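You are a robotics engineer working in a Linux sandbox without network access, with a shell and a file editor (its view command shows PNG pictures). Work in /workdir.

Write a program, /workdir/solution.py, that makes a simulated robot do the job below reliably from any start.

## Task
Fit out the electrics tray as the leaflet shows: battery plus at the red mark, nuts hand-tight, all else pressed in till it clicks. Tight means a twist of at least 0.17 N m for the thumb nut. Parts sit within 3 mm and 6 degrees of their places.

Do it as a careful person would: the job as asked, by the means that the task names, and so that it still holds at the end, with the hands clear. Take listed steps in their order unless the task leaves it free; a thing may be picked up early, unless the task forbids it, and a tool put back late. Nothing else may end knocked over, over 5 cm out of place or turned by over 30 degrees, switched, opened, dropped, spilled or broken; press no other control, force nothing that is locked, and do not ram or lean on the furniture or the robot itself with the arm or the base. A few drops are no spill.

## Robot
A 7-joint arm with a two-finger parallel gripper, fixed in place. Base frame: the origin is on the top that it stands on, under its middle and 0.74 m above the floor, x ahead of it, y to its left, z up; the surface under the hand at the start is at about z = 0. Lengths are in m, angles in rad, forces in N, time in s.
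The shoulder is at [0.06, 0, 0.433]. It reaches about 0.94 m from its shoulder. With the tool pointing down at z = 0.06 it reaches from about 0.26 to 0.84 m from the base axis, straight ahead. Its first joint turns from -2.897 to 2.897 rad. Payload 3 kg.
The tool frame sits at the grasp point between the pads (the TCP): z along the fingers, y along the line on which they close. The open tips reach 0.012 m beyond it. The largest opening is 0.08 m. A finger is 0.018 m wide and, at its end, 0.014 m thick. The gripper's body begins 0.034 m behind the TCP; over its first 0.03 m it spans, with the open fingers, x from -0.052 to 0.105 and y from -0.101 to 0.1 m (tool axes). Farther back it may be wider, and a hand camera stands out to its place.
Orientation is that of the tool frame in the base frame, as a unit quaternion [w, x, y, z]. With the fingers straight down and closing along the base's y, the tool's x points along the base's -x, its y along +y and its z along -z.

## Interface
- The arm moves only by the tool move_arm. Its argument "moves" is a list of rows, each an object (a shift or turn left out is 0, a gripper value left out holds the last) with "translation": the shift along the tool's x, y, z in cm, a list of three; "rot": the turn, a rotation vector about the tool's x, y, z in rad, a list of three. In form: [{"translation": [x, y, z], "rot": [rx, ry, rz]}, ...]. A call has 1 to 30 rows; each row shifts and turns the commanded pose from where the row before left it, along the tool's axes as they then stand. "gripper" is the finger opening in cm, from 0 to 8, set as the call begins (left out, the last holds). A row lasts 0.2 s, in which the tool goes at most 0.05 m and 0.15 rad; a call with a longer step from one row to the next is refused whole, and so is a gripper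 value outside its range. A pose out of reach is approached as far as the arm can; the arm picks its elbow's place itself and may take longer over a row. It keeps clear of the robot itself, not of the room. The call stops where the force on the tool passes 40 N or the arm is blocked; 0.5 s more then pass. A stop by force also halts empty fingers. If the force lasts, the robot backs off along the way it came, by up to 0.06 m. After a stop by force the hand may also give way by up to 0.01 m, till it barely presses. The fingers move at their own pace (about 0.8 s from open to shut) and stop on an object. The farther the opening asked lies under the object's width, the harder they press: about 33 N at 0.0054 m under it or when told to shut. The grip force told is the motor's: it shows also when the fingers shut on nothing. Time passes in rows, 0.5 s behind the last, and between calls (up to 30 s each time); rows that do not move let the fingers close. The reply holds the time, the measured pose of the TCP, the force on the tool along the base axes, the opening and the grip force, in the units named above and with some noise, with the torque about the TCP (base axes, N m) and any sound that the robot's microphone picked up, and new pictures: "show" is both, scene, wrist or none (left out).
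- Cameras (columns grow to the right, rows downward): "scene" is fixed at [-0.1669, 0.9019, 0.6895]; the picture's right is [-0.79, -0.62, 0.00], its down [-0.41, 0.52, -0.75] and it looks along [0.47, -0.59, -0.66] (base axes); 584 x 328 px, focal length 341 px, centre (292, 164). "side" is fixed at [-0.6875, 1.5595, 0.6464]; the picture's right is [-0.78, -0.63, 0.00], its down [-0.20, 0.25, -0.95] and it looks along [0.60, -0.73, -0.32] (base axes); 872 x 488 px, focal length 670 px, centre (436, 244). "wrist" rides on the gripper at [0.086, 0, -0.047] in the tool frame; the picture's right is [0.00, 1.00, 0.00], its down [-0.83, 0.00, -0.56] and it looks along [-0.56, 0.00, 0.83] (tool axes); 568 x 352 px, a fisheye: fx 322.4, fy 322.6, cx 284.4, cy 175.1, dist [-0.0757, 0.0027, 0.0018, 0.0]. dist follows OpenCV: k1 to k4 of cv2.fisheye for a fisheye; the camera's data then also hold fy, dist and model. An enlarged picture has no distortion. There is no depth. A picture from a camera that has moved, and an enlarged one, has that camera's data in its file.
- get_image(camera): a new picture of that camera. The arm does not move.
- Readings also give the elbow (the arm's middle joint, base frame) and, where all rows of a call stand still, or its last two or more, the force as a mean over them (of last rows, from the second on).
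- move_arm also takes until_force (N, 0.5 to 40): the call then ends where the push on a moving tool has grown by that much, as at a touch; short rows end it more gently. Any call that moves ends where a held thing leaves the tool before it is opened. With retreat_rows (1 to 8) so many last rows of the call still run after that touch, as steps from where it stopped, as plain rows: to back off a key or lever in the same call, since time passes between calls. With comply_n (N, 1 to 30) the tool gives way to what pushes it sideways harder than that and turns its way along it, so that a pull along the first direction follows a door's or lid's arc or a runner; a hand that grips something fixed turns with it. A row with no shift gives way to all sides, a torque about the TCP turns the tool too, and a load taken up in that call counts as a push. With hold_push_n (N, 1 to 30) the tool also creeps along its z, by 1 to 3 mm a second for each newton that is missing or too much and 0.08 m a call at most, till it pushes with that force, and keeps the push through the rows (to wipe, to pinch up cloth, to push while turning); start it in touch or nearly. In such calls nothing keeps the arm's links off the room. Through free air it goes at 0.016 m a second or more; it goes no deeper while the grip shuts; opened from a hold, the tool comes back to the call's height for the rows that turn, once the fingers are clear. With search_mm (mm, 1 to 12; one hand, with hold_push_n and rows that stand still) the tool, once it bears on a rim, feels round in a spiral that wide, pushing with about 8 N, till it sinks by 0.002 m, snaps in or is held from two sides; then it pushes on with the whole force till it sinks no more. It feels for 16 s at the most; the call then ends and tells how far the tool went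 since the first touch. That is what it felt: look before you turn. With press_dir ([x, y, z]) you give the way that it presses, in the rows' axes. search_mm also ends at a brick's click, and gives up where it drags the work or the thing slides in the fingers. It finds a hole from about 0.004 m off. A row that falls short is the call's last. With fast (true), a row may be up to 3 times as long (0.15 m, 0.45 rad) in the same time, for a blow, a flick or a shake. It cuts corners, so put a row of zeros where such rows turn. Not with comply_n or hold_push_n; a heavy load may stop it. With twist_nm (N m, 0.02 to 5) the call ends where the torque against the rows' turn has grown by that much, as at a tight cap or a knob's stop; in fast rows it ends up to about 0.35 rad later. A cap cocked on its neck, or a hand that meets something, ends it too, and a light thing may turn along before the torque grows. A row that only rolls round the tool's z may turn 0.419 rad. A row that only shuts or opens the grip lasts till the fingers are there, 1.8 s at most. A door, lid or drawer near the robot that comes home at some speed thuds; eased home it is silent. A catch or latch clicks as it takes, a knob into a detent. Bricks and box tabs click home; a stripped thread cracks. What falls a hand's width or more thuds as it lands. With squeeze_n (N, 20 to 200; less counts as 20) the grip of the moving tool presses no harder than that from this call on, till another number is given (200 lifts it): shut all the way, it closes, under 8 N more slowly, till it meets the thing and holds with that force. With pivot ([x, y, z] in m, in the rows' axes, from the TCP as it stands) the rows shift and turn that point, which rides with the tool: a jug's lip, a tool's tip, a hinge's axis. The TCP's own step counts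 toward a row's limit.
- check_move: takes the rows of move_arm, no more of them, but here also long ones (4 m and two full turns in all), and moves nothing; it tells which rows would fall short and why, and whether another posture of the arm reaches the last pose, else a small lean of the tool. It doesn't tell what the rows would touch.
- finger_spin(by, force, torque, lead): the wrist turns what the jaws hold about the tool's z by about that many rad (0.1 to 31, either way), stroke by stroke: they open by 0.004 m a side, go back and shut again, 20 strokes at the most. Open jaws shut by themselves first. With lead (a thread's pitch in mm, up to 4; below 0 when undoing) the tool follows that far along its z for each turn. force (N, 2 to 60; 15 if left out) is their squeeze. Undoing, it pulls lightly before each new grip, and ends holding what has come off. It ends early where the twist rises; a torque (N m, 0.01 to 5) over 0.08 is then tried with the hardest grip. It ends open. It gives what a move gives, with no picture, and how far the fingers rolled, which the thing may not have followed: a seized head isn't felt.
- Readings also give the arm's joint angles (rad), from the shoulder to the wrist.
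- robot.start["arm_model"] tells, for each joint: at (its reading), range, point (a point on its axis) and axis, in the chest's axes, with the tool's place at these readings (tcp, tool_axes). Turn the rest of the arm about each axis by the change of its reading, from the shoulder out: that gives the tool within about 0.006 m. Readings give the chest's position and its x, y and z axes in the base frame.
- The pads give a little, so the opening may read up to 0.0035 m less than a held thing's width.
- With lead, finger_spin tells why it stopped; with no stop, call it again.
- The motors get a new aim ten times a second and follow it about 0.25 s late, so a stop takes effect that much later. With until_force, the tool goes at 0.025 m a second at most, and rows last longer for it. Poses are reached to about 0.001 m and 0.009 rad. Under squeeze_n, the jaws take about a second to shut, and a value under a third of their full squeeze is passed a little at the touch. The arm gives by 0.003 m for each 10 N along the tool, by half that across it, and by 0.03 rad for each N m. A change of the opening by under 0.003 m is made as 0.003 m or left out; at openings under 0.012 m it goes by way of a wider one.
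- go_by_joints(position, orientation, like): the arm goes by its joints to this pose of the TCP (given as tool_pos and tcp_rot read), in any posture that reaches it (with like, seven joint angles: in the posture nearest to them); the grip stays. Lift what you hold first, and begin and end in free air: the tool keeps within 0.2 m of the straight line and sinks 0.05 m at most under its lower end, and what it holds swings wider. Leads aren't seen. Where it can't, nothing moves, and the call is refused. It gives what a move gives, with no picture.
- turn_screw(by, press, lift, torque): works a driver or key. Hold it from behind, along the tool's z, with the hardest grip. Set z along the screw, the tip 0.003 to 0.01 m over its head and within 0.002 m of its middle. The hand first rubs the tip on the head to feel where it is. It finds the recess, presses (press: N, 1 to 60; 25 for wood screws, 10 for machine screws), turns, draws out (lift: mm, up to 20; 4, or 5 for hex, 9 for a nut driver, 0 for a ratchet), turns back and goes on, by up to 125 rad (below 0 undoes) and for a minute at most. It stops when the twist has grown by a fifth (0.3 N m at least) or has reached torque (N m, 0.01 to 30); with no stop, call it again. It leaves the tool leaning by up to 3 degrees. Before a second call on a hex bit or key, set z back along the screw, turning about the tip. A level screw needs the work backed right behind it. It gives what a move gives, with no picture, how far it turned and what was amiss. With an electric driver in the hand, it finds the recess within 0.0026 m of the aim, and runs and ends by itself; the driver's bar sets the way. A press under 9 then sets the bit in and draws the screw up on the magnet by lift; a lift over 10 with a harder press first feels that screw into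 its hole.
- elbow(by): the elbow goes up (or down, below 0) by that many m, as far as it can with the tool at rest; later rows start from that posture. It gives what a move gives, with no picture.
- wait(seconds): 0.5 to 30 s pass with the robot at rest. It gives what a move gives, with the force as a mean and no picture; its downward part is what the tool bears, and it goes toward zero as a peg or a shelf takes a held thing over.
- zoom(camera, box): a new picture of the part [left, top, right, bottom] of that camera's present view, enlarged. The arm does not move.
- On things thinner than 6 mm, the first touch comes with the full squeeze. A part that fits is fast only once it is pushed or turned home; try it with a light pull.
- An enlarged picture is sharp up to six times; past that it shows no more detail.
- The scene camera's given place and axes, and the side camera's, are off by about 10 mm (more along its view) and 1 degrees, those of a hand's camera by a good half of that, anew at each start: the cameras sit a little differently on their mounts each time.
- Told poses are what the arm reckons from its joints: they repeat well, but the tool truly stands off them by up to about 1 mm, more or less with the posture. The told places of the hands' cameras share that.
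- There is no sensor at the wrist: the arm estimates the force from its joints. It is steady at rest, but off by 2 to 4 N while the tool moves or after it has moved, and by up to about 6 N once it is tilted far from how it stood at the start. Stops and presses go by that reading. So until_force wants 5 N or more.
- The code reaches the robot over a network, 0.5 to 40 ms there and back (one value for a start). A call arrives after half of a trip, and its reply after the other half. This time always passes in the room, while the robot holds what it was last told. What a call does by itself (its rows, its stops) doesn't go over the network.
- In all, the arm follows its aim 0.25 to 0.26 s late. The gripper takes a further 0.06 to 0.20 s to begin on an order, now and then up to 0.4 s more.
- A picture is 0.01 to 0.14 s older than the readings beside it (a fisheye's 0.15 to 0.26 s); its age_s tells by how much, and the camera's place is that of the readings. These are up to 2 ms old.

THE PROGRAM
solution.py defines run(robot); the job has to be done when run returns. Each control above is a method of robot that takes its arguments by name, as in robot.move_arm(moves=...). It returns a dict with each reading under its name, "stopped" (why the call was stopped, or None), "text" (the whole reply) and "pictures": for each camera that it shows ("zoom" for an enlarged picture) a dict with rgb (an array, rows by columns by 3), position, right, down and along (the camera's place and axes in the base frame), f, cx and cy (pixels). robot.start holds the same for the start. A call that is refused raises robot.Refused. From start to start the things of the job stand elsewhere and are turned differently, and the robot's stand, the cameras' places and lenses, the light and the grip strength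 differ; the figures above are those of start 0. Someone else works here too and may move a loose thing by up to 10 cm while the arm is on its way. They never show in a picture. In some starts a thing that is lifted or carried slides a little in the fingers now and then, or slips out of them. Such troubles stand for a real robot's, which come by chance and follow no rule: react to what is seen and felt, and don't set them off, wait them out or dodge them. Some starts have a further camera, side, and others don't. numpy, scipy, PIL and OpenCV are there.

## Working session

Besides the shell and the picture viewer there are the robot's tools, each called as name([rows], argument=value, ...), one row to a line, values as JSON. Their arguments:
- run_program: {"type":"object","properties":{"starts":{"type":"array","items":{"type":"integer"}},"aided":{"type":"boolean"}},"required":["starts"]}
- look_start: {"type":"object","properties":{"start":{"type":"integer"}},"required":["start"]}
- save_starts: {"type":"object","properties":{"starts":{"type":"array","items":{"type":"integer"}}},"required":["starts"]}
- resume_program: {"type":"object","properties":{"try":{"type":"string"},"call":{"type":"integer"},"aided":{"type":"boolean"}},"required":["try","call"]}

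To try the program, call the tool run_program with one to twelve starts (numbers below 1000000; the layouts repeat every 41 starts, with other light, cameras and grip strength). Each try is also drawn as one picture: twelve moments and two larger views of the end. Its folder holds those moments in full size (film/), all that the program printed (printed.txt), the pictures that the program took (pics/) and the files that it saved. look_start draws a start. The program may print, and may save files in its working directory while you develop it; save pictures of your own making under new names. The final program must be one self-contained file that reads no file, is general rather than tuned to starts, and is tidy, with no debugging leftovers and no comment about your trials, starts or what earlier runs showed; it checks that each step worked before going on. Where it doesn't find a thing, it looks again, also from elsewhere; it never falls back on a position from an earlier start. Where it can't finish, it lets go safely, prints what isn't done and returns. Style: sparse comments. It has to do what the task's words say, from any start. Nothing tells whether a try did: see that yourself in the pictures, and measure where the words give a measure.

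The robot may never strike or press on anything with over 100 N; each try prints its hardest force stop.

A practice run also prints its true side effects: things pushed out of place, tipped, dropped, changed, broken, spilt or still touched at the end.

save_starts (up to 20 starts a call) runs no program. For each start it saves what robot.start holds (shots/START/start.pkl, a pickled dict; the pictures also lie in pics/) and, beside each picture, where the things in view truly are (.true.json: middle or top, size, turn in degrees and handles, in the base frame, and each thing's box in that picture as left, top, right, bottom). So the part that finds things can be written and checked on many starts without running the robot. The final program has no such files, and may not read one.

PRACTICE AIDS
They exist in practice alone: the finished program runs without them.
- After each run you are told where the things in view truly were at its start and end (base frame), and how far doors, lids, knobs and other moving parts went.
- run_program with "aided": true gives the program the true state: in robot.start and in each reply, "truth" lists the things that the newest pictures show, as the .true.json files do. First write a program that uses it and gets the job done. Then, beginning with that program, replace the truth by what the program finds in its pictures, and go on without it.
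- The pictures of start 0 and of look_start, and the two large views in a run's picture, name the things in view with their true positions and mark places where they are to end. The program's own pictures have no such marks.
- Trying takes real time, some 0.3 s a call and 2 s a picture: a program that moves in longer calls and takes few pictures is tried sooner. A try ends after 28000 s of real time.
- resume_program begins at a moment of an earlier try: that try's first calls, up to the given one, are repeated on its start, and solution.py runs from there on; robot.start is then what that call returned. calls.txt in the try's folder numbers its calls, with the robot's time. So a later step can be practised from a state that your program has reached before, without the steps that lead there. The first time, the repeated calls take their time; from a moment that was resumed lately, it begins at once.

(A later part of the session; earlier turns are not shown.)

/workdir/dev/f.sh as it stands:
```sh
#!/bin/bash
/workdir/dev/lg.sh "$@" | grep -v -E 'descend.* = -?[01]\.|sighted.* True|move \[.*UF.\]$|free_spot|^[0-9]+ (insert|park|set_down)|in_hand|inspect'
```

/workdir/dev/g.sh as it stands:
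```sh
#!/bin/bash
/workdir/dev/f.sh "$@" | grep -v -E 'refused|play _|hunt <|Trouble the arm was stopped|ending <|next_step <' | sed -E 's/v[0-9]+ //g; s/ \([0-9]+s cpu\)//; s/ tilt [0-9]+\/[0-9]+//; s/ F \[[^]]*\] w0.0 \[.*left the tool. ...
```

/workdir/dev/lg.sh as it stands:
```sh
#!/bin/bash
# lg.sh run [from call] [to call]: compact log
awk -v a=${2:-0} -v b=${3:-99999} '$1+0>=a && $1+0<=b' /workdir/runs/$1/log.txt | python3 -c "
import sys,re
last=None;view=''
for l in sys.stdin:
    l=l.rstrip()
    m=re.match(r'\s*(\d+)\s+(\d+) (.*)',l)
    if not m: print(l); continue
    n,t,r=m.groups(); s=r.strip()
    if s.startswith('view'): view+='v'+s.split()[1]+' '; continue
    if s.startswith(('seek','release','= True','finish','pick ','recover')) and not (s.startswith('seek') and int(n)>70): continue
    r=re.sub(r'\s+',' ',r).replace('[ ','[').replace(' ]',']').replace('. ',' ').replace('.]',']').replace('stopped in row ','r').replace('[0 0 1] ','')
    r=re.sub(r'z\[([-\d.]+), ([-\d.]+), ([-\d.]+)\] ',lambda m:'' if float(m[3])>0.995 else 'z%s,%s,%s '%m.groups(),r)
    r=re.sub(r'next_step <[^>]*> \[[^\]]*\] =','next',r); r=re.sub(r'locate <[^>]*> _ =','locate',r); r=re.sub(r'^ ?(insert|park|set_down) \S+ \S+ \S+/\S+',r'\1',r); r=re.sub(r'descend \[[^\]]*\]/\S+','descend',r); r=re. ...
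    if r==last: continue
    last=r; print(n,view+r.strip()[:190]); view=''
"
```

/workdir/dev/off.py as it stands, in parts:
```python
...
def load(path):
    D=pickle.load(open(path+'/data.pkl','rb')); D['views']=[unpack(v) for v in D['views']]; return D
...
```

```bash
cd /workdir; ls runs | tail -30; dev/g.sh 044_start67 | tail -150
```

```text
038_start27
038_start28
038_start6
038_start9
039_start1
040_start41
040_start45
040_start46
040_start47
040_start50
040_start52
040_start53
040_start63
040_start73
040_start77
041_start21
042_start16
042_start39
042_start8
043_start8
044_start104
044_start118
044_start43
044_start49
044_start57
044_start67
044_start79
044_start80
044_start81
044_start86
1007 ###### [ignition unit 95]
1007 next (8.5 ignition unit P=[-7.2 189.1 14.9]/y88,t0 floor w54 )
1036 locate ([-32.2 -155.6 11.2] z-0.71,-0.7,0.0 0.83 R) ERR[0.4 -0 -0.8]
1036 next (4.4 ignition unit P=[-37.2 -160.5 18.2]/y44,t-30 floor w52 )
1059 next (0.5 ignition unit P=[-100 -160.4 42]/y90,t0 Seat95^0 w22 )
1084 drive = 0.29
1089 ###### [battery -45]
1089 next (1.9 battery P=[-336.9 129.7 82.2]/y-185,t0 Seat-45^0 w38 )
1117 drive = 0.22
1122 ###### [bar -45]
1132 locate ([-329.3 49.6 19.5] z-0.15,0.0,0.99 0.83 free) ERR[-0.5 -0.6 -0.5]
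1132 next (1.1 bar P=[-331.6 47.3 30.6]/y-105,t8 Seat-45^0 w48 )
1152 drive = 17.94
1163 drive = 17.73
1164 move [-46.5 70.5 126.5] F [0.6 1.5 0.4] w47.5 ['the tool went since the first touch: [0.0009, -0.0008, -0.0194]', 'r1: it san
1169 ###### [thumb nut -115]
1169 next (0.5 thumb nut P=[-225.4 -14.9 23.3]/y-92,t0 Seat-115^0 w24 )
1191 drive = -0.09
1196 ###### [thumb nut 25]
1196 next (7.8 thumb nut P=[-373.7 -47.4 22.9]/y-178,t0 floor w24 )
1218 next (6.1 thumb nut P=[-154.3 -200.6 17.6]/y-176,t52 floor w24 )
1242 next (0.5 thumb nut P=[-100 -260 14.2]/y-127,t0 Seat25^0 w24 )
1263 drive = -2.79
1268 sighted False ([25 66.8 127.5] 0.34 R) ERR[-0.4 0.3 6.5] moved 0.9
1274 locate ([24.9 66.7 121.7] 0.75 R) ERR[-0.6 0.2 0.7]
1274 screw [thumb nut -115]
1285 fing [-115.1 67.4 138] F [0.7 0.7 -0.4] w38.0 ['fingers rolled: 14.992', 'strokes: 6']
1286 = False
1286 screw [thumb nut 25]
1297 fing [24.6 68 136] F [0.5 1.1 -0.2] w38.0 ['fingers rolled: 6.999', 'strokes: 4']
1311 = False
1311 screw [thumb nut -115]
1321 fing [-115.7 68.3 134.5] F [0.6 1.7 -0.4] w38.3 ['fingers rolled: 14.992', 'strokes: 6']
1322 = False
1322 screw [thumb nut 25]
1333 fing [24.8 67.9 136.2] F [0.7 1.3 -2.1] w37.6 ['fingers rolled: 6.004', 'strokes: 3']
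1347 = False
1347 screw [thumb nut -115]
1358 fing [-115.6 67.6 135.7] F [1.8 0.8 -0.6] w37.0 ['fingers rolled: 10.996', 'strokes: 7']
1372 move [-116 67.3 144.8] F [0.2 0.6 -1.7] w37.0 ['out of reach, approached as far as the arm can: row 2 (row 2: joint 7 at its 
1372 = False
1372 screw [thumb nut 25]
1384 fing [24.1 67.6 136.8] F [0.4 1.7 -0.9] w38.3 ['fingers rolled: 6.004', 'strokes: 3']
1398 = False
1398 screw [thumb nut -115]
1408 fing [-115.3 67.5 135.5] F [0.1 0.4 -1.1] w38.0 ['fingers rolled: 0.384', 'strokes: 2', 'stopped: the twist at the wrist rose
1422 screw [thumb nut 25]
1432 fing [25.3 67.3 137.5] F [0.1 0.9 -0.9] w38.0 ['fingers rolled: 6.004', 'strokes: 4']
1446 = False
1446 screw [thumb nut -115]
1457 fing [-115.9 67.8 136.2] F [0.7 0.6 -0.5] w36.6 ['fingers rolled: 0.035', 'strokes: 2', 'stopped: the twist at the wrist rose
1471 screw [thumb nut 25]
1479 fing [24.9 68 136.3] F [0.4 1.6 -1.4] w38.0 ['fingers rolled: 6.004', 'strokes: 4']
1493 = False
1493 screw [thumb nut -115]
1501 fing [-115.7 67.4 135.4] F [0.4 1 -1.3] w37.0 ['fingers rolled: 0.314', 'strokes: 2', 'stopped: the twist at the wrist rose t
1515 screw [thumb nut 25]
1523 fing [24.8 67.8 138.2] F [1 -0.4 -1] w38.0 ['fingers rolled: 6.004', 'strokes: 4']
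1537 = False
1537 screw [thumb nut -115]
1548 fing [-116.2 67.6 135.9] F [-0.2 1.5 -1.1] w36.6 ['fingers rolled: 2.286', 'strokes: 4', 'stopped: the twist at the wrist ros
1562 screw [thumb nut 25]
1573 fing [23.9 67.9 139] F [0.4 1.8 -1.3] w38.0 ['fingers rolled: 6.004', 'strokes: 3']
1587 = False
1587 screw [thumb nut -115]
1598 fing [-116.2 68.3 136.1] F [-0.1 1.3 -1.1] w36.6 ['fingers rolled: 6.004', 'strokes: 4']
1612 = False
1612 screw [thumb nut 25]
1621 fing [25.1 66.4 135.2] F [0.3 1.2 -1.1] w38.3 ['fingers rolled: 2.321', 'strokes: 4', 'stopped: the twist at the wrist rose t
1635 ###### [red cap -85]
1635 next (1.2 red cap P=[-418.7 -44.9 15.2]/y-190,t0 Seat-85^0 w16 )
1662 drive = 0.80
1667 ###### [black cap -5]
1674 locate ([-241.2 -76.1 16.5] 0.89 R) ERR[-0.8 0.3 -0.5]
1674 next (0.7 black cap P=[-236.4 -72.5 23.2]/y-143,t0 Seat-5^0 w16 )
1699 drive = -0.33
1704 review _
1716 sighted thumb nut False ([25.1 66.3 121.5] 0.50 R) ERR[0.4 0.5 -13.5] moved 0.9
1722 locate ([21.7 66.8 125.6] z0.49,-0.07,0.87 0.60 free) ERR[-3 1 -9.4]
1725 locate ([21.1 66.8 124.5] z0.5,-0.07,0.87 0.61 free) ERR[-3.6 1 -10.5]
1725 ###### [thumb nut 25]
1725 next (1.2 thumb nut P=[26.4 66.1 134.1]/y-187,t-30 Seat25^0 w24 )
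1746 drive = 6.66
1757 drive = 6.61
1758 move [26.2 69.6 138.3] F [-0.4 0.9 4.5] w24.1 ['the tool went since the first touch: [0.0003, -0.0038, -0.0055]', 'r1: it san
1763 next (0.5 thumb nut P=[26.6 70 134.2]/y-165,t0 Seat25^0 w24 )
1767 sighted thumb nut False ([27.8 68.5 127.5] 0.46 R) ERR[3.7 2 -7.5] moved 2.0
1767 = False
1773 locate ([24.9 71.6 125.5] 0.65 R) ERR[0.9 5.1 -9.5]
1776 locate ([24.9 71.2 126] 0.57 R) ERR[0.9 4.7 -9]
1776 next (0.5 thumb nut P=[24.9 71.2 132.7]/y71,t0 Seat25^0 w24 )
1793 drive = 6.21
1803 drive = 5.69
1804 move [28.7 72.7 125.4] F [0.2 1.3 1.7] w24.1 ['the tool went since the first touch: [0.0006, -0.0062, -0.0157]', 'r1: it sank
1809 sighted False ([28.8 73.3 127.5] 0.23 R) ERR[34.5 2.6 -4.5] moved 1.8
1815 locate ([25 71.3 131.1] z-0.72,-0.2,0.66 0.73 free) ERR[30.7 0.6 -0.9]
1815 next (1.8 thumb nut P=[16.6 68.9 139.5]/y-164,t45 Seat25^0 w24 )
1819 sighted thumb nut False ([25.3 71.4 131.1] z-0.73,-0.17,0.66 0.32 R) ERR[30.9 0.7 -0.9] moved 0.9
1819 = False
1825 locate ([9.9 74.8 127.6] z-0.68,-0.73,0.0 0.50 R) ERR[15.5 4.1 -4.4]
1828 locate ([-5.4 70.4 129.3] 0.73 R) ERR[0.3 -0.3 -2.7]
1828 next (0.7 thumb nut P=[-5.4 70.4 142]/y-193,t0 Seat25^0 w24 )
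1846 drive = 3.68
1856 drive = 8.57
1857 move [21.3 65.8 139.3] F [0.3 0.1 4.8] w23.8 ['the tool went since the first touch: [-0.0003, -0.0018, -0.008]', 'r1: it sank
1862 next (0.5 thumb nut P=[25.9 69.4 134.2]/y44,t0 Seat25^0 w24 )
1882 drive = 5.40
1893 drive = 5.10
1894 move [28.1 71.8 126] F [0.8 0.9 1] w24.1 ['the tool went since the first touch: [0.0003, -0.0063, -0.0133]', 'r1: it sank and
1899 sighted False ([28.4 73.2 127.5] 0.34 R) ERR[11.5 5.3 -9.5] moved 1.3
1905 locate ([7.8 69.4 124.8] z-0.26,0.01,0.96 0.64 free) ERR[-9.1 1.6 -12.2]
1908 locate ([9.1 69.5 125.9] z-0.23,-0.17,0.96 0.58 free) ERR[-7.9 1.6 -11.1]
1908 next (1.4 thumb nut P=[7.1 68 133.8]/y-158,t15 Seat25^0 w24 )
1932 drive = 1.24
1937 sighted False ([25.2 67.9 127.5] 0.34 R) ERR[139.8 1.5 6.5] moved 0.8
1943 locate ([11.8 65.8 124.9] z-0.03,0.98,0.21 0.55 free) ERR[126.3 -0.7 3.9]
1946 locate ([22 64.5 131.9] z-0.17,0.99,0.0 0.43 R) ERR[136.5 -2 10.9]
1956 seek thumb nut ([105.1 -6.9 37] z-0.58,-0.82,0.0 0.76 R) 1s
1956 next (12.7 thumb nut P=[113.6 1.3 45.1]/y54,t16 floor w24 )
1961 sighted thumb nut False ([105.1 -7.1 37] z-0.54,-0.84,0.0 0.95 R) ERR[-0.2 0.7 -0] HIDDEN moved 1.0
1961 = False
1969 locate ([105.1 -7.2 37.2] z-0.58,-0.82,0.0 0.74 R) ERR[-0.3 0.6 0.2]
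1969 next (12.8 thumb nut P=[113.5 1 45.3]/y54,t16 floor w24 )
1994 next (6.1 thumb nut P=[-112.4 -146 17.6]/y-152,t52 floor w24 )
1999 sighted thumb nut False ([-99.2 -140.9 12.2] z0.88,0.48,0.0 0.48 R) ERR[-5.8 3.3 0.2] moved 1.8
1999 = False
2006 locate ([-93.6 -143.8 11.5] z0.87,0.49,0.0 0.72 R) ERR[-0.2 0.5 -0.5]
2006 next (6.4 thumb nut P=[-106.3 -150.8 16.9]/y-150,t52 floor w24 )
2034 locate ([-99 -140.1 7.4] 0.68 R) ERR[0.7 0.6 -0.6]
2037 locate ([-99.4 -140.2 6.6] 0.74 R) ERR[0.3 0.5 -1.4]
2037 next (0.5 thumb nut P=[-99.4 -140.2 13.3]/y-89,t0 Seat25^0 w24 )
2056 drive = 2.39
2069 drive = 0.69
2074 sighted False ([23.8 66.6 127.5] 0.46 R) ERR[-0.2 0.1 -6.5] moved 1.4
2080 locate ([23.4 67 132.4] 0.76 R) ERR[-0.7 0.5 -1.6]
2080 next (0.5 thumb nut P=[23.4 67 139.1]/y42,t0 Seat25^0 w24 )
2099 drive = 5.70
2110 drive = 6.92
2111 move [24.8 69 135.7] F [-1.2 3.2 5.3] w24.1 ['the tool went since the first touch: [0.0003, -0.0021, -0.0045]', 'r1: it sank 
2119 drive = 8.17
2129 drive = 8.99
2130 move [24.8 68.7 133.6] F [-0.1 1.4 7.9] w24.1 ['the tool went since the first touch: [-0.0014, -0.0037, -0.0109]', 'r1: it sa
2135 sighted False ([28 71.3 127.5] 0.47 R) ERR[4 4.9 -6.5] moved 2.4
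2141 locate ([27.3 70.8 127.7] 0.63 R) ERR[3.2 4.3 -6.3]
2144 locate ([27.4 70.9 127.4] 0.50 R) ERR[3.3 4.4 -6.6]
2144 next (0.5 thumb nut P=[27.4 70.9 134.1]/y-183,t0 Seat25^0 w24 )
2167 drive = 2.43
2178 drive = 2.25
2179 move [21.9 65.5 127.2] F [1.6 1.3 1.7] w24.1 ['the tool went since the first touch: [0.0006, 0.0039, -0.0097]', 'r1: it sank 
2184 review _
```

```bash
cd /workdir; dev/lg.sh 044_start67 1169 1300 | cut -c1-200; cat runs/044_start67/printed.txt | tail -20; ls runs/044_start67 runs/044_start67/film
```

```text
1169 v145 sighted True ([-45 66.9 116] 0.77 R) ERR[0.3 0.5 -0] tilt 0/0 moved 1.6
1169 ###### [thumb nut -115]
1169 next (0.5 thumb nut P=[-225.4 -14.9 23.3]/y-92,t0 Seat-115^0 w24 )
1174 v146 sighted thumb nut True ([-225.5 -15.5 16.6] 0.79 R) ERR[-0.6 0.1 -0.4] tilt 0/0 moved 1.4
1177 descend 13.79 = 0.86
1180 insert [thumb nut -115]
1184 v147 in_hand 0.77 shift [-0.1 -0.6 -0.2] turn [0 -0.5 -0] w24.4 ERR[-0.5 0.3 0.3] tilt 0/0
1190 move [-115.5 67.9 134.8] F [1 1 -0.9] w24.4 ['r8: UF']
1191 move [-115.5 67.9 134.8] F [1.2 0.9 -0.4] w24.4 ['r2: UF']
1191 drive = -0.09
1196 v148 sighted True ([-115.8 67.2 127.5] 0.78 R) ERR[-1.2 0.8 0.5] tilt 0/0 moved 0.4
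1196 ###### [thumb nut 25]
1196 next (7.8 thumb nut P=[-373.7 -47.4 22.9]/y-178,t0 floor w24 )
1201 v149 sighted thumb nut True ([-373.8 -47.8 12.5] z-1.0,-0.04,0.0 0.65 R) ERR[0.3 -0.4 0.5] tilt 89/90 moved 0.5
1204 descend 14.00 = 0.81
1207 set_down [thumb nut 25]
1207 free_spot <thumb nut None> [0.4 -7.5 12.2]/y-86,t90 24.46 [-373.6 -47 58.8] [thumb nut 25] = [-132.5 -199.6 12.2]/y3,t90
1211 v150 in_hand 0.74 shift [-3.8 -0.7 -0.2] turn [0 0.9 -0.2] w23.8 ERR[1.3 -0.4 -0.1] tilt 89/90
1214 move [-144.1 -199.4 24.7] F [0.9 1.3 -0.3] w23.8 ['r4: UF']
1215 move [-144.1 -199.3 24.7] F [0.8 1.2 0.5] w23.8 ['r3: UF']
1218 next (6.1 thumb nut P=[-154.3 -200.6 17.6]/y-176,t52 floor w24 )
1223 v151 sighted thumb nut True ([-140.6 -199.9 12.2] z1.0,0.05,0.0 0.89 R) ERR[-0.6 -0.5 0.2] tilt 89/90 moved 0.8
1229 descend 14.00 = -0.31
1232 set_down [thumb nut 25]
1232 free_spot <thumb nut None> [0 0 0]/y0,t180 24.46 [-155.9 -200.1 52.3] [thumb nut 25] = [-100 -260 0]/y-22,t180
1236 v152 in_hand 0.87 shift [0.2 -1 0.3] turn [-0.1 0.1 0.1] w23.4 ERR[-0.3 -0.7 -0.9] tilt 0/180
1239 move [-102.7 -264.4 22] F [1.7 1.8 0.6] w23.4 ['r6: UF']
1242 next (0.5 thumb nut P=[-100 -260 14.2]/y-127,t0 Seat25^0 w24 )
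1247 v153 sighted thumb nut True ([-99.6 -259.6 7.5] 0.67 R) ERR[0.1 -0.1 -0.5] tilt 0/180 moved 1.1
1250 descend 13.79 = 0.19
1253 insert [thumb nut 25]
1257 v154 in_hand 0.75 shift [0.4 -0.3 0.7] turn [-0.2 3.6 -0] w23.8 ERR[-1.4 0.4 -0.5] tilt 3/179
1263 drive = -2.79
1268 v155 sighted False ([25 66.8 127.5] 0.34 R) ERR[-0.4 0.3 6.5] tilt 0/180 moved 0.9
1268 inspect <thumb nut [24.3 66.4 127.5]>
1274 v156 v157 locate ([24.9 66.7 121.7] 0.75 R) ERR[-0.6 0.2 0.7] tilt 0/180
1274 screw [thumb nut -115]
1284 v158 descend = -0.37
1285 fing [-115.1 67.4 138] F [0.7 0.7 -0.4] w38.0 ['fingers rolled: 14.992', 'strokes: 6']
1286 = False
1286 screw [thumb nut 25]
1296 v159 descend = 0.03
1297 fing [24.6 68 136] F [0.5 1.1 -0.2] w38.0 ['fingers rolled: 6.999', 'strokes: 4']
SEGMENT 3
solution.py:711: RuntimeWarning: divide by zero encountered in divide
  k = np.float32(self.f) / (z + dz)
Setback: the fingers missed the 30 A fuse
Setback: the arm was stopped on its way
The tray is fitted out.
robot 3386 s, real 3881 s, cpu 162 s, calls 2197
runs/044_start67:
calls.txt
film
film.png
log.txt
pics
printed.txt
solution.py
spy.pkl

runs/044_start67/film:
00_0s.png
01_103s.png
02_166s.png
03_319s.png
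04_500s.png
05_847s.png
06_1044s.png
07_1430s.png
08_1764s.png
09_2529s.png
10_2954s.png
11_3385s.png
```

```bash
cd /workdir; grep -h "thumb nut\|nut " runs/0[34]*/log.txt | grep -o "tilt [0-9]*/[0-9]*" | sort | uniq -c | sort -k1 -n -r | head -20; cat dev/sv.py; python3 - <<'E'
import json,glob
for f in sorted(glob.glob('shots/*/pics/*scene.true.json'))[:45]:
    d=json.load(open(f))
    d=d if isinstance(d,list) else d.get('things',d)
    print(f.split('/')[1],[(t['tilt'],round(t['centre'][2],3)) for t in d if t['name']=='thumb nut'],end='; ')
E
```

```text
     51 tilt 0/0
      8 tilt 89/90
      8 tilt 0/174
      5 tilt 0/6
      2 tilt 48/174
      2 tilt 30/174
      2 tilt 16/160
      2 tilt 0/180
      1 tilt 89/174
      1 tilt 89/0
      1 tilt 78/0
      1 tilt 29/174
      1 tilt 15/160
# sv.py run ids... : contact sheet of spy views with overlays
from dims import *
KINDS={k.name:k for k in STOCK}
def spy(run):
    D=pickle.load(open(glob.glob('/workdir/runs/%s/spy.pkl'%run)[0],'rb')); return D
def getview(D,i):
    d,m=D['views'][i]; v=unpack(d); v.blockers=Boxes(*d['blockers']); v.meta=m; return v
if __name__=='__main__':
    D=spy(sys.argv[1]); ims=[]; size=int(os.environ.get('SZ',480)); ov=int(os.environ.get('OV',1))
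    for a in sys.argv[2:]:
        i,*rest=a.split(':'); v=getview(D,int(i)); m=v.meta; shapes=[]
        if m.get('find'): shapes.append((KINDS[m['find'][0]].shape,m['find'][1]))
        if 'G2' in m: shapes.append((KINDS[m['held'][0]].shape,m['tool']@inv(m['G2'])))
        if ov>1: shapes.append((BENCH,np.eye(4)))
        if not ov: shapes=[]
        if rest:
            r=list(map(float,rest[0].split(',')))
            c=np.array(r[:3]) if len(r)>1 else carry(shapes[0][1],[(0,0,9)])[0] if shapes else m['tool'][:3,3]
            img=crop(v,c,r[-1],size,shapes)
        else:
            k=size/max(v.rgb.shape[:2]); img=cv2.resize(v.rgb,None,fx=k,fy=k,interpolation=cv2.INTER_AREA)
            for s,T in shapes: draw(img,v,s,T,k=k)
            img=np.pad(img,((0,size-img.shape[0]),(0,size-img.shape[1]),(0,0)))
        cv2.putText(img,a,(5,18),0,0.6,(255,255,0),2); ims.append(img)
    n=int(os.environ.get('COLS',3)); ims+= [ims[0]*0]*(-len(ims)%n)
    save('a',np.vstack([np.hstack(ims[i:i+n]) for i in range(0,len(ims),n)]))
0 [(0, 0.017), (0, 0.017)]; 1 [(0, 0.017), (0, 0.017)]; 10 [(0, 0.017), (0, 0.017)]; 11 [(0, 0.017), (0, 0.017)]; 12 [(0, 0.017), (0, 0.017)]; 13 [(0, 0.017), (0, 0.017)]; 14 [(0, 0.017), (0, 0.017)]; 15 [(0, 0.017), (0, 0.017)]; 16 [(0, 0.017), (0, 0.017)]; 17 [(0, 0.017), (0, 0.017)]; 18 [(0, 0.017), (0, 0.017)]; 19 [(0, 0.017), (0, 0.017)]; 2 [(0, 0.017), (0, 0.017)]; 20 [(0, 0.017), (0, 0.017)]; 21 [(0, 0.017), (0, 0.017)]; 22 [(0, 0.017), (0, 0.017)]; 23 [(0, 0.017), (0, 0.017)]; 24 [(0, 0.017), (0, 0.017)]; 25 [(0, 0.017), (0, 0.017)]; 26 [(90, 0.012), (0, 0.017)]; 27 [(0, 0.017), (0, 0.017)]; 28 [(0, 0.017), (0, 0.017)]; 29 [(0, 0.017), (0, 0.017)]; 3 [(0, 0.017), (0, 0.017)]; 30 [(0, 0.017), (0, 0.017)]; 31 [(0, 0.017), (0, 0.017)]; 32 [(0, 0.017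), (0, 0.017)]; 33 [(0, 0.017), (0, 0.017)]; 34 [(0, 0.017), (0, 0.017)]; 35 [(0, 0.017), (0, 0.017)]; 36 [(0, 0.017), (0, 0.017)]; 37 [(0, 0.017), (0, 0.017)]; 38 [(0, 0.017), (0, 0.017)]; 39 [(0, 0.017), (0, 0.017)]; 4 [(0, 0.017), (0, 0.017)]; 40 [(0, 0.017), (0, 0.017)]; 41 [(0, 0.017), (0, 0.017)]; 42 [(0, 0.017), (0, 0.017)]; 43 [(0, 0.017), (0, 0.017)]; 5 [(0, 0.017), (0, 0.017)]; 6 [(0, 0.017), (0, 0.017)]; 7 [(0, 0.017), (0, 0.017)]; 8 [(0, 0.017), (0, 0.017)]; 82 [(0, 0.017), (0, 0.017)]; 83 [(0, 0.017), (0, 0.017)]; 
```

```bash
cd /workdir/dev; OV=0 SZ=400 COLS=4 python3 sv.py 044_start67 146:-225.5,-15.5,16,25 149:-373.8,-47.8,12,25 151:-140.6,-199.9,12,25 153:-99.6,-259.6,7,25 148:-115,67,127,25 156:25,67,121,25 157:25,67,121,25 152:25; grep -n "tilt 89/90\|tilt 89/174\|89/0" ../runs/044_start67/log.txt | cut -c1-160
```

```text
136: 286  374  locate <30 A fuse [-177.4  -77.5   18.5]> _ = Find([-182.3  -84.6   17.6] z[-0.72, -0.7, 0.0] 0.92 R) ERR[-0.6 -0.4 -1.4] tilt 89/90 
140: 291  383  sighted 30 A fuse True Find([-182.1  -83.9   17.6] z[-0.73, -0.68, 0.0] 0.79 R) ERR[-0.4  0.3 -1.4] tilt 89/90  moved 0.8
161: 326  440  sighted 20 A fuse True Find([288.2   7.2  11.4] z[0.08, 1.0, 0.0] 0.71 R) ERR[-0.3  0.2 -0.6] tilt 89/90  moved 0.1
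223: 433  584  sighted 15 A fuse True Find([320.8 211.8   2.5] z[0.38, -0.92, 0.0] 0.91 R) ERR[-0.9 -1.  -0.5] tilt 89/90  moved 0.7
229: 444  601  in_hand 0.71 shift [-0.3 -0.1 -0.5] turn [-0.   0.2  0. ] w17.8 ERR[-1.9 -1.3 -0.1] tilt 89/90
298: 566  774  in_hand 0.87 shift [ 0.6 -0.8  1. ] turn [-0.3 -1.  -0. ] w17.8 ERR[-1.1  0.8 -0.3] tilt 89/90
381: 681  946  sighted relay True Find([ 72.5 179.7  11.9] z[1.0, -0.07, 0.0] 0.93 R) ERR[-1.1 -1.3 -0.1] tilt 89/90  moved 1.2
387: 694  965  in_hand 0.72 shift [-0.7  0.4 -1.1] turn [ 0.3 -1.4  0.2] w37.6 ERR[-1.8  1.4  1.6] tilt 89/90
615:1036 1502  locate <ignition unit [ -35.4 -154.8   11. ]> _ = Find([ -32.2 -155.6   11.2] z[-0.71, -0.7, 0.0] 0.83 R) ERR[ 0.4 -0.  -0.8] tilt 89/90 
712:1201 1712  sighted thumb nut True Find([-373.8  -47.8   12.5] z[-1.0, -0.04, 0.0] 0.65 R) ERR[ 0.3 -0.4  0.5] tilt 89/90  moved 0.5
718:1211 1730  in_hand 0.74 shift [-3.8 -0.7 -0.2] turn [ 0.   0.9 -0.2] w23.8 ERR[ 1.3 -0.4 -0.1] tilt 89/90
725:1223 1745  sighted thumb nut True Find([-140.6 -199.9   12.2] z[1.0, 0.05, 0.0] 0.89 R) ERR[-0.6 -0.5  0.2] tilt 89/90  moved 0.8
966:1825 2899  locate <thumb nut [ 25.   71.3 131.1]> _ = Find([  9.9  74.8 127.6] z[-0.68, -0.73, 0.0] 0.50 R) ERR[15.5  4.1 -4.4] tilt 89/174 
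1045:1946 3060  locate <thumb nut [ 25.5  67.2 127.5]> _ = Find([ 22.   64.5 131.9] z[-0.17, 0.99, 0.0] 0.43 R) ERR[136.5  -2.   10.9] tilt 89/0 
1053:1961 3077  sighted thumb nut False Find([105.1  -7.1  37. ] z[-0.54, -0.84, 0.0] 0.95 R) ERR[-0.2  0.7 -0. ] tilt 89/90 HIDDEN moved 1.0
1058:1969 3089  locate <thumb nut [105.1  -6.9  37. ]> _ = Find([105.1  -7.2  37.2] z[-0.58, -0.82, 0.0] 0.74 R) ERR[-0.3  0.6  0.2] tilt 89/90 
1062:1975 3097  sighted thumb nut True Find([105.1  -7.3  37.2] z[-0.54, -0.84, 0.0] 0.96 R) ERR[-0.2  0.5  0.2] tilt 89/90 HIDDEN moved 0.8
1075:1999 3129  sighted thumb nut False Find([ -99.2 -140.9   12.2] z[0.88, 0.48, 0.0] 0.48 R) ERR[-5.8  3.3  0.2] tilt 89/90  moved 1.8
1080:2006 3139  locate <thumb nut [ -99.5 -139.4   12.2]> _ = Find([ -93.6 -143.8   11.5] z[0.87, 0.49, 0.0] 0.72 R) ERR[-0.2  0.5 -0.5] tilt 89/90 
1084:2011 3146  sighted thumb nut True Find([ -93.4 -144.    11.5] z[0.87, 0.48, 0.0] 0.91 R) ERR[-0.   0.2 -0.5] tilt 89/90  moved 0.4
```

View /workdir/viz/a.png

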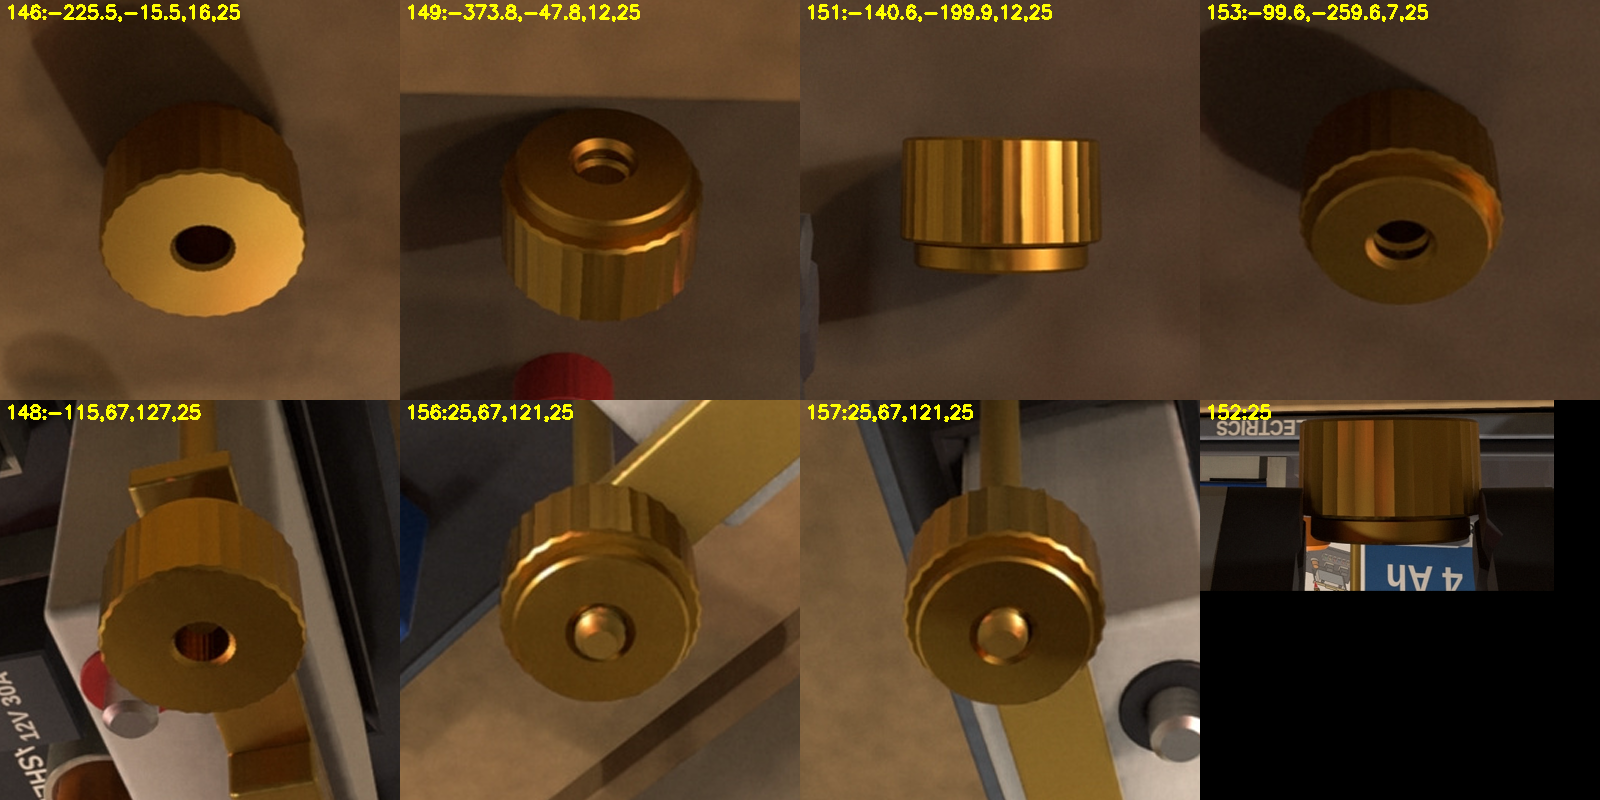

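```bash
cd /workdir; cat dev/slides.py; cd dev; export OMP_NUM_THREADS=1 OPENBLAS_NUM_THREADS=1; python3 slides.py 044 2>&1 | tail -70 | cut -c1-170
```

```text
# true displacement of held parts in the tool frame against the belief before the look
from sv import *
np.set_printoptions(precision=1,suppress=True,linewidth=200)
SHORT={'scooter battery':'battery','hold-down bar':'bar','five amp fuse':'5 A fuse','ten amp fuse':'10 A fuse','fifteen amp fuse':'15 A fuse','twenty amp fuse':'20 A fuse','thirty amp fuse':'30 A fuse','thumb nut':'thumb nut','terminal cap':'cap','square relay':'relay','ignition unit':'ignition unit','finned regulator':'regulator','round flasher':'flasher','fuse cover':'fuse cover'}
import re
def cases(run):
    D=spy(run); L=open('/workdir/runs/%s/log.txt'%run).read().split('\n'); firsts={}; P=None
    for l in L:
        m=re.search(r'pick Plan\(\S+ (.*?) P=.*?,t(-?\d+) .*?w(\d+) (SKEW)?',l)
        if m: P=(int(m[2]),bool(m[4])); cnt=0
        m=re.search(r' view (\d+)',l)
        if m: vid=int(m[1])
        if 'in_hand' in l and P: firsts[vid]=P+(cnt,); cnt+=1
    for i,(d,m) in enumerate(D['views']):
        if i in firsts and 'G2' in m:
            name,G=m['held']; kind=KINDS[name]
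            ts=[t for t in m['truth'] if SHORT.get(t['name'])==name.replace('red ','').replace('black ','')]
            if not ts: continue
            c=[carry(inv(d['told']),[np.array(t['centre'])*1000])[0] for t in ts]; k=int(np.argmin(norm(np.array(c))))
            mid=(kind.corners.min(0)+kind.corners.max(0))/2
            if norm(c[k])>80: continue
            yield dict(run=run,i=i,kind=kind,G=G,G2=m['G2'],true=c[k],mid=mid,tilt=ts[k]['tilt'],pick=firsts[i],m=m,d=d,D=D,t=ts[k])
if __name__=='__main__':
  for run in sorted(os.path.basename(p) for a in sys.argv[1:] for p in glob.glob('/workdir/runs/%s_start*'%a)):
    out=[];small=[]
    for c in cases(run):
        if c['pick'][1] or c['pick'][2] or c['kind'] not in FUSES.values(): continue
        e=c['true']-carry(inv(c['G']),[c['mid']])[0]; R=c['m']['tool'][:3,:3]
        tl=np.degrees(angle_between((R@inv(c['G'])[:3,:3])[:,2],UP))
        if norm(e[::2])>2: out.append('%d t%d>%d %s %d/%d'%(c['i'],c['pick'][0],np.degrees(np.arcsin(R[2,0])),e[::2],tl,c['tilt']))
        else: small.append(e)
    print(run,len(small),np.mean(small,0),np.std(small,0),' | '.join(out))
044_start104 10 [-0.5  0.  -0.1] [1.  0.3 0.6] 23 t25>-1 [-2.7  1. ] 0/2 | 33 t0>0 [ 4.2 -3.5] 0/90 | 63 t-5>-5 [-2.   0.5] 89/90 | 122 t-30>48 [-2.4  1.9] 11/11
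044_start118 17 [ 0.1  0.1 -0.2] [1.  0.5 0.5] 
044_start43 16 [-0.5 -0.2  0.4] [0.9 0.5 0.8] 25 t-15>4 [-2.2  0.2] 5/5 | 29 t-20>0 [-2.7  1.3] 5/4 | 33 t-15>5 [-2.7  0.1] 5/5 | 37 t-20>0 [-3.3  0.9] 5/5 | 49 t-15>5 [-
044_start49 12 [ 0.1  0.  -0.2] [0.8 0.3 0.9] 47 t0>0 [ 1.8 -1.6] 90/90 | 59 t-25>0 [-1.7  1.4] 0/2 | 80 t50>-28 [-1.3 -1.7] 11/11 | 86 t-15>2 [-4.4  1.2] 0/7
044_start57 11 [-0.6 -0.1 -0.1] [0.6 0.6 0.6] 46 t14>0 [ 0.7 -2. ] 0/1 | 64 t-20>58 [-2.4  1.1] 11/12 | 68 t0>-25 [-1.1 -1.8] 0/2 | 83 t10>0 [-1.7 -1.4] 0/1
044_start67 10 [-0.1  0.1 -0.3] [1.  0.2 0.9] 46 t0>0 [0.8 2.1] 89/88 | 58 t0>0 [-2.1 -0.6] 89/90 | 64 t10>0 [-0.9 -2.2] 0/8
044_start79 14 [-0.4 -0.2  0.4] [0.9 0.6 0.7] 51 t-10>-35 [-2.4  0.3] 0/2 | 72 t-20>58 [-1.5  2.1] 11/11
044_start80 19 [-0.1  0.1 -0.1] [0.8 0.4 0.6] 38 t30>-49 [16.9 13.8] 11/0 | 47 t0>0 [2.8 0.2] 0/1 | 256 t-10>0 [-2.2 -0.2] 0/4
044_start81 16 [ 0.2  0.2 -0.3] [1.1 0.5 0.6] 13 t-20>-20 [-2.4  2.2] 90/90 | 27 t8>0 [-2.4  0.1] 0/1 | 67 t-10>-10 [ 1.9 -1.2] 0/2
044_start86 13 [-0.2 -0.  -0.1] [0.9 0.4 0.7] 45 t-25>0 [-2.4  0.3] 0/2
```

```bash
cd /workdir; cat runs/04[04]*/log.txt | grep -o "\['.*" | tr "'" "\n" | sed -E 's/[-0-9.]+/N/g' | sort | uniq -c | sort -n -r | head -40 | cut -c1-190; head -30 runs/044_start81/calls.txt | cut -c1-200
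```

```text
   1599 ]
   1599 [
   1297 stopped in row N: UF
    394 , 
    197 heard: snap
    129 strokes: N
    129 fingers rolled: N
     73 the tool went since the first touch: [N, N, N]
     49 stopped: the held thing left the tool
     45 stopped: the twist at the wrist rose to the torque asked for
     22 stopped in row N: it sank and bears again, or is held from two sides
     16 stopped in row N: the force on the tool passed its limit at N N (the readings are from after the stop)
     16 heard: thud
     12 stopped in row N: the held thing left the tool
      4 heard: pop
      1 stopped: the force on the tool passed its limit at N N (the readings are from after the stop)
      1 stopped: it turns too hard, or the strokes slip, at about N N m
      1 out of reach, approached as far as the arm can: row N (row N: joint N at its end (N is at the shoulder); short by N m and N 
      1 heard: thud, thud
1 0.7 s move_arm
2 2.4 s go_by_joints
3 3.4 s wait
4 3.4 s zoom
5 5.2 s go_by_joints
6 6.3 s wait
7 6.3 s zoom
8 10.9 s go_by_joints
9 11.9 s wait
10 11.9 s zoom
11 11.9 s zoom
12 17.8 s go_by_joints
13 18.8 s wait
14 18.9 s zoom
15 25.5 s go_by_joints
16 26.6 s wait
17 26.6 s zoom
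18 33.1 s go_by_joints
19 34.1 s wait
20 34.1 s zoom
21 38.6 s go_by_joints
22 39.7 s wait
23 39.7 s zoom
24 39.7 s zoom
25 39.7 s zoom
26 39.8 s zoom
27 44.4 s go_by_joints
28 45.5 s wait
29 45.5 s zoom
30 45.5 s zoom
```

```bash
cd /workdir; dev/lg.sh 044_start43 60 330 | cut -c1-175 | head -120
```

```text
60 v12 sighted 5 A fuse True ([337 176.8 2.4] z-0.1,0.99,-0.0 0.98 R) ERR[-0.2 -0.7 -0.6] tilt 90/90 moved 0.3
66 descend 5.30 = -0.32
69 park [5 A fuse -98]
71 go_b [-107.1 -45.6 151.4] F [-0.2 0.7 -1] w0.0 ['heard: thud', 'stopped: the held thing left the tool']
71 !park Trouble the arm was stopped on its way
71 hunt <5 A fuse None>
81 v13 v14 seek 5 A fuse ([-65.7 -127.6 2.5] z-0.98,-0.18,-0.0 0.93 R) 0s
81 helper_for <15 A fuse [320.2 52.2 11.9]> = <10 A fuse [238.8 84.6 11.4]> (5s cpu)
81 next (6.4 10 A fuse P=[239.2 82.9 22.3]/y-256,t-5 floor w19 )
86 v15 sighted 10 A fuse False ([238.8 84.6 11.4] z-0.24,0.97,-0.0 0.00 R) ERR[-0.9 -1 -0.6] tilt 90/90 HIDDEN moved 0.0
86 = False
86 helper_for <15 A fuse [320.2 52.2 11.9]> = <10 A fuse [238.8 84.6 11.4]> (5s cpu)
86 next (6.4 10 A fuse P=[239.2 82.9 22.3]/y-256,t-5 floor w19 )
86 inspect <10 A fuse [238.8 84.6 11.4]>
93 v16 v17 locate ([238.8 84.7 11.1] z-0.23,0.97,-0.0 0.88 R) ERR[-0.9 -0.8 -0.9] tilt 90/90
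93 helper_for <15 A fuse [320.2 52.2 11.9]> = <10 A fuse [238.8 84.7 11.1]> (5s cpu)
93 next (6.2 10 A fuse P=[239.2 83.1 22.1]/y-256,t-5 floor w19 )
98 v18 sighted 10 A fuse True ([238.8 84.7 11.1] z-0.23,0.97,-0.0 0.00 R) ERR[-0.9 -0.8 -0.9] tilt 90/90 HIDDEN moved 0.0
98 play _ = -1.30
101 descend 5.30 = 0.03
104 set_down [10 A fuse 309]
104 free_spot <10 A fuse None> [13 0 2.5]/y0,t90 19.00 [238.4 82.7 55] [10 A fuse 309] = [435 168 2.5]/y-112,t90
109 v19 in_hand 0.82 shift [-0.6 -0.5 -0.9] turn [-0.1 0 -0.1] w17.7 ERR[-1.4 -0.9 0.1] tilt 89/90
112 move [437.9 175.7 12.7] F [-1.2 0.6 0] w17.7 ['r6: UF']
113 move [437.6 175.6 12.7] F [0 -0.4 -0.1] w17.7 ['r3: UF']
116 helper_for <15 A fuse [320.2 52.2 11.9]> = <10 A fuse [438.8 177.1 2.5]> (5s cpu)
116 next (3.9 10 A fuse P=[443.1 187.5 15.5]/y67,t45 Slot-58^3 w19 )
121 v20 sighted 10 A fuse True ([439.4 176.9 2.5] z0.39,0.92,-0.0 0.98 R) ERR[-1.1 -0.6 -0.5] tilt 90/90 moved 0.7
126 descend 5.30 = -0.25
129 park [10 A fuse -58]
136 v21 in_hand 0.79 shift [0.8 0.7 1.2] turn [-0.2 -2.7 0.2] w17.7 ERR[-1.3 -1.1 -0.5] tilt 8/11
139 descend = 0.25
141 helper_for <15 A fuse [320.2 52.2 11.9]> = <10 A fuse [-58 -48 34.5]> (6s cpu)
141 next (1.6 10 A fuse P=[-58 -48 51.8]/y-90,t0 Lever309^0 w5 )
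141 inspect <10 A fuse [-58 -48 34.5]>
147 v22 v23 locate ([-57.5 -47.2 33.6] z0.43,-0.01,0.9 0.91 R) ERR[-0.2 -1.2 -0.4] tilt 25/26
147 helper_for <15 A fuse [320.2 52.2 11.9]> = <10 A fuse [-57.5 -47.2 33.6]> (6s cpu)
147 next (6.0 10 A fuse P=[-58.3 -47.1 51.1]/y-180,t-15 Slot-98^1 w19 )
152 v24 sighted 10 A fuse True ([-57 -47.2 33.6] z0.43,-0.01,0.9 0.93 R) ERR[0.3 -1.2 -0.4] tilt 25/26 moved 0.5
155 descend 7.08 = 0.14
158 park [10 A fuse -98]
162 v25 in_hand 0.91 shift [0.1 -0.4 0.2] turn [0.1 0.3 -0.2] w17.7 ERR[-0 -0.7 -0.1] tilt 5/5
168 descend = 0.07
170 helper_for <15 A fuse [320.2 52.2 11.9]> = <10 A fuse [-98 -48 34.5]> (6s cpu)
170 next (1.6 10 A fuse P=[-98 -48 51.8]/y-270,t0 Lever309^0 w5 )
170 inspect <10 A fuse [-98 -48 34.5]>
177 v26 v27 locate ([-97.8 -47.7 33.7] z0.43,-0.0,0.9 0.92 R) ERR[-0.9 -0.3 -0.3] tilt 25/26
177 helper_for <15 A fuse [320.2 52.2 11.9]> = <10 A fuse [-97.8 -47.7 33.7]> (6s cpu)
177 next (6.7 10 A fuse P=[-98.7 -47.7 51.6]/y-180,t-20 Slot-38^1 w19 )
183 v28 sighted 10 A fuse True ([-96.9 -47.8 33.7] z0.43,-0.01,0.9 0.95 R) ERR[-0.1 -0.5 -0.3] tilt 25/26 moved 1.0
189 descend 7.08 = -0.22
192 park [10 A fuse -38]
197 v29 in_hand 0.87 shift [0.2 -0.3 0.4] turn [-0.2 0.8 -0] w18.0 ERR[0.6 -1.4 0.8] tilt 4/4
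200 descend = 0.04
202 helper_for <15 A fuse [320.2 52.2 11.9]> = <10 A fuse [-38 -48 34.5]> (7s cpu)
202 next (1.6 10 A fuse P=[-38 -48 51.8]/y-90,t0 Lever309^0 w5 )
202 inspect <10 A fuse [-38 -48 34.5]>
208 v30 v31 locate ([-37.8 -48.2 33.7] z0.43,-0.0,0.9 0.93 R) ERR[-0.3 -0.8 -0.3] tilt 25/26
208 helper_for <15 A fuse [320.2 52.2 11.9]> = <10 A fuse [-37.8 -48.2 33.7]> (7s cpu)
208 next (7.5 10 A fuse P=[-38.6 -48.2 51.1]/y-180,t-15 Slot-98^1 w19 )
212 v32 sighted 10 A fuse True ([-36.9 -48.3 33.7] z0.43,-0.01,0.9 0.96 R) ERR[0.6 -0.9 -0.3] tilt 25/26 moved 1.0
215 descend 7.08 = 0.49
218 park [10 A fuse -98]
222 v33 in_hand 0.90 shift [0.1 -0.6 0.2] turn [-0 0.6 -0.1] w17.7 ERR[0.6 -0.9 0.2] tilt 5/5
225 descend = -0.01
227 helper_for <15 A fuse [320.2 52.2 11.9]> = <10 A fuse [-98 -48 34.5]> (6s cpu)
227 next (1.6 10 A fuse P=[-98 -48 51.8]/y-270,t0 Lever309^0 w5 )
227 inspect <10 A fuse [-98 -48 34.5]>
233 v34 v35 locate ([-97.8 -47.7 33.6] z0.43,-0.0,0.9 0.92 R) ERR[-0.9 -0.3 -0.4] tilt 25/26
233 helper_for <15 A fuse [320.2 52.2 11.9]> = <10 A fuse [-97.8 -47.7 33.6]> (6s cpu)
233 next (8.1 10 A fuse P=[-98.6 -47.7 51.5]/y-180,t-20 Slot-38^1 w19 )
239 v36 sighted 10 A fuse True ([-96.9 -47.8 33.6] z0.43,-0.01,0.9 0.96 R) ERR[0 -0.4 -0.4] tilt 25/26 moved 1.1
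245 descend 7.08 = 0.02
248 park [10 A fuse -38]
252 v37 in_hand 0.85 shift [-0.1 -0.2 -0.1] turn [-0.2 -0 0] w18.0 ERR[1.1 -1 1] tilt 5/5
258 descend = 0.13
260 helper_for <15 A fuse [320.2 52.2 11.9]> = <10 A fuse [-38 -48 34.5]> (6s cpu)
260 next (1.6 10 A fuse P=[-38 -48 51.8]/y-90,t0 Lever309^0 w5 )
260 inspect <10 A fuse [-38 -48 34.5]>
266 v38 v39 locate ([-37.8 -49.5 33.6] z0.43,-0.0,0.9 0.92 R) ERR[-0.3 -0.7 -0.4] tilt 25/26
266 helper_for <15 A fuse [320.2 52.2 11.9]> = <10 A fuse [-37.8 -49.5 33.6]> (6s cpu)
266 next (8.9 10 A fuse P=[-38.6 -49.5 51.1]/y-180,t-15 Slot-98^1 w19 )
270 v40 sighted 10 A fuse True ([-37 -49.6 33.6] z0.43,-0.01,0.9 0.95 R) ERR[0.5 -0.9 -0.4] tilt 25/26 moved 0.9
274 descend 7.08 = 0.37
277 park [10 A fuse -98]
281 v41 in_hand 0.86 shift [0.1 -0.4 0.2] turn [-0.1 0.9 -0.1] w17.7 ERR[-0.3 -0.9 0.3] tilt 4/5
286 descend = 0.15
288 helper_for <15 A fuse [320.2 52.2 11.9]> = <10 A fuse [-98 -48 34.5]> (5s cpu)
288 next (1.6 10 A fuse P=[-98 -48 51.8]/y-270,t0 Lever309^0 w5 )
288 inspect <10 A fuse [-98 -48 34.5]>
294 v42 v43 locate ([-97.8 -47.9 33.6] z0.43,-0.0,0.9 0.91 R) ERR[-0.9 -0.5 -0.4] tilt 25/26
294 helper_for <15 A fuse [320.2 52.2 11.9]> = <10 A fuse [-97.8 -47.9 33.6]> (5s cpu)
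294 next (9.5 10 A fuse P=[-98.6 -47.9 51.5]/y-180,t-20 Slot-38^1 w19 )
300 v44 sighted 10 A fuse True ([-97.1 -48 33.6] z0.43,-0.01,0.9 0.94 R) ERR[-0.2 -0.7 -0.4] tilt 25/26 moved 0.8
305 descend 7.08 = -0.28
308 park [10 A fuse -38]
312 v45 in_hand 0.87 shift [0.1 -0.2 0.2] turn [-0.2 0.2 -0.1] w17.7 ERR[-0.5 -0.9 0.1] tilt 5/5
317 descend = 0.58
319 helper_for <15 A fuse [320.2 52.2 11.9]> = <10 A fuse [-38 -48 34.5]> (6s cpu)
319 next (1.6 10 A fuse P=[-38 -48 51.8]/y-90,t0 Lever309^0 w5 )
319 inspect <10 A fuse [-38 -48 34.5]>
325 v46 v47 locate ([-37.8 -47.7 33.7] z0.43,-0.0,0.9 0.93 R) ERR[-1 -1 -0.3] tilt 25/26
325 helper_for <15 A fuse [320.2 52.2 11.9]> = <10 A fuse [-37.8 -47.7 33.7]> (6s cpu)
325 next (10.3 10 A fuse P=[-38.6 -47.7 51.1]/y-180,t-15 Slot-98^1 w19 )
329 v48 sighted 10 A fuse True ([-36.9 -47.9 33.7] z0.43,-0.0,0.9 0.95 R) ERR[-0.2 -1.2 -0.3] tilt 25/26 moved 0.9
```

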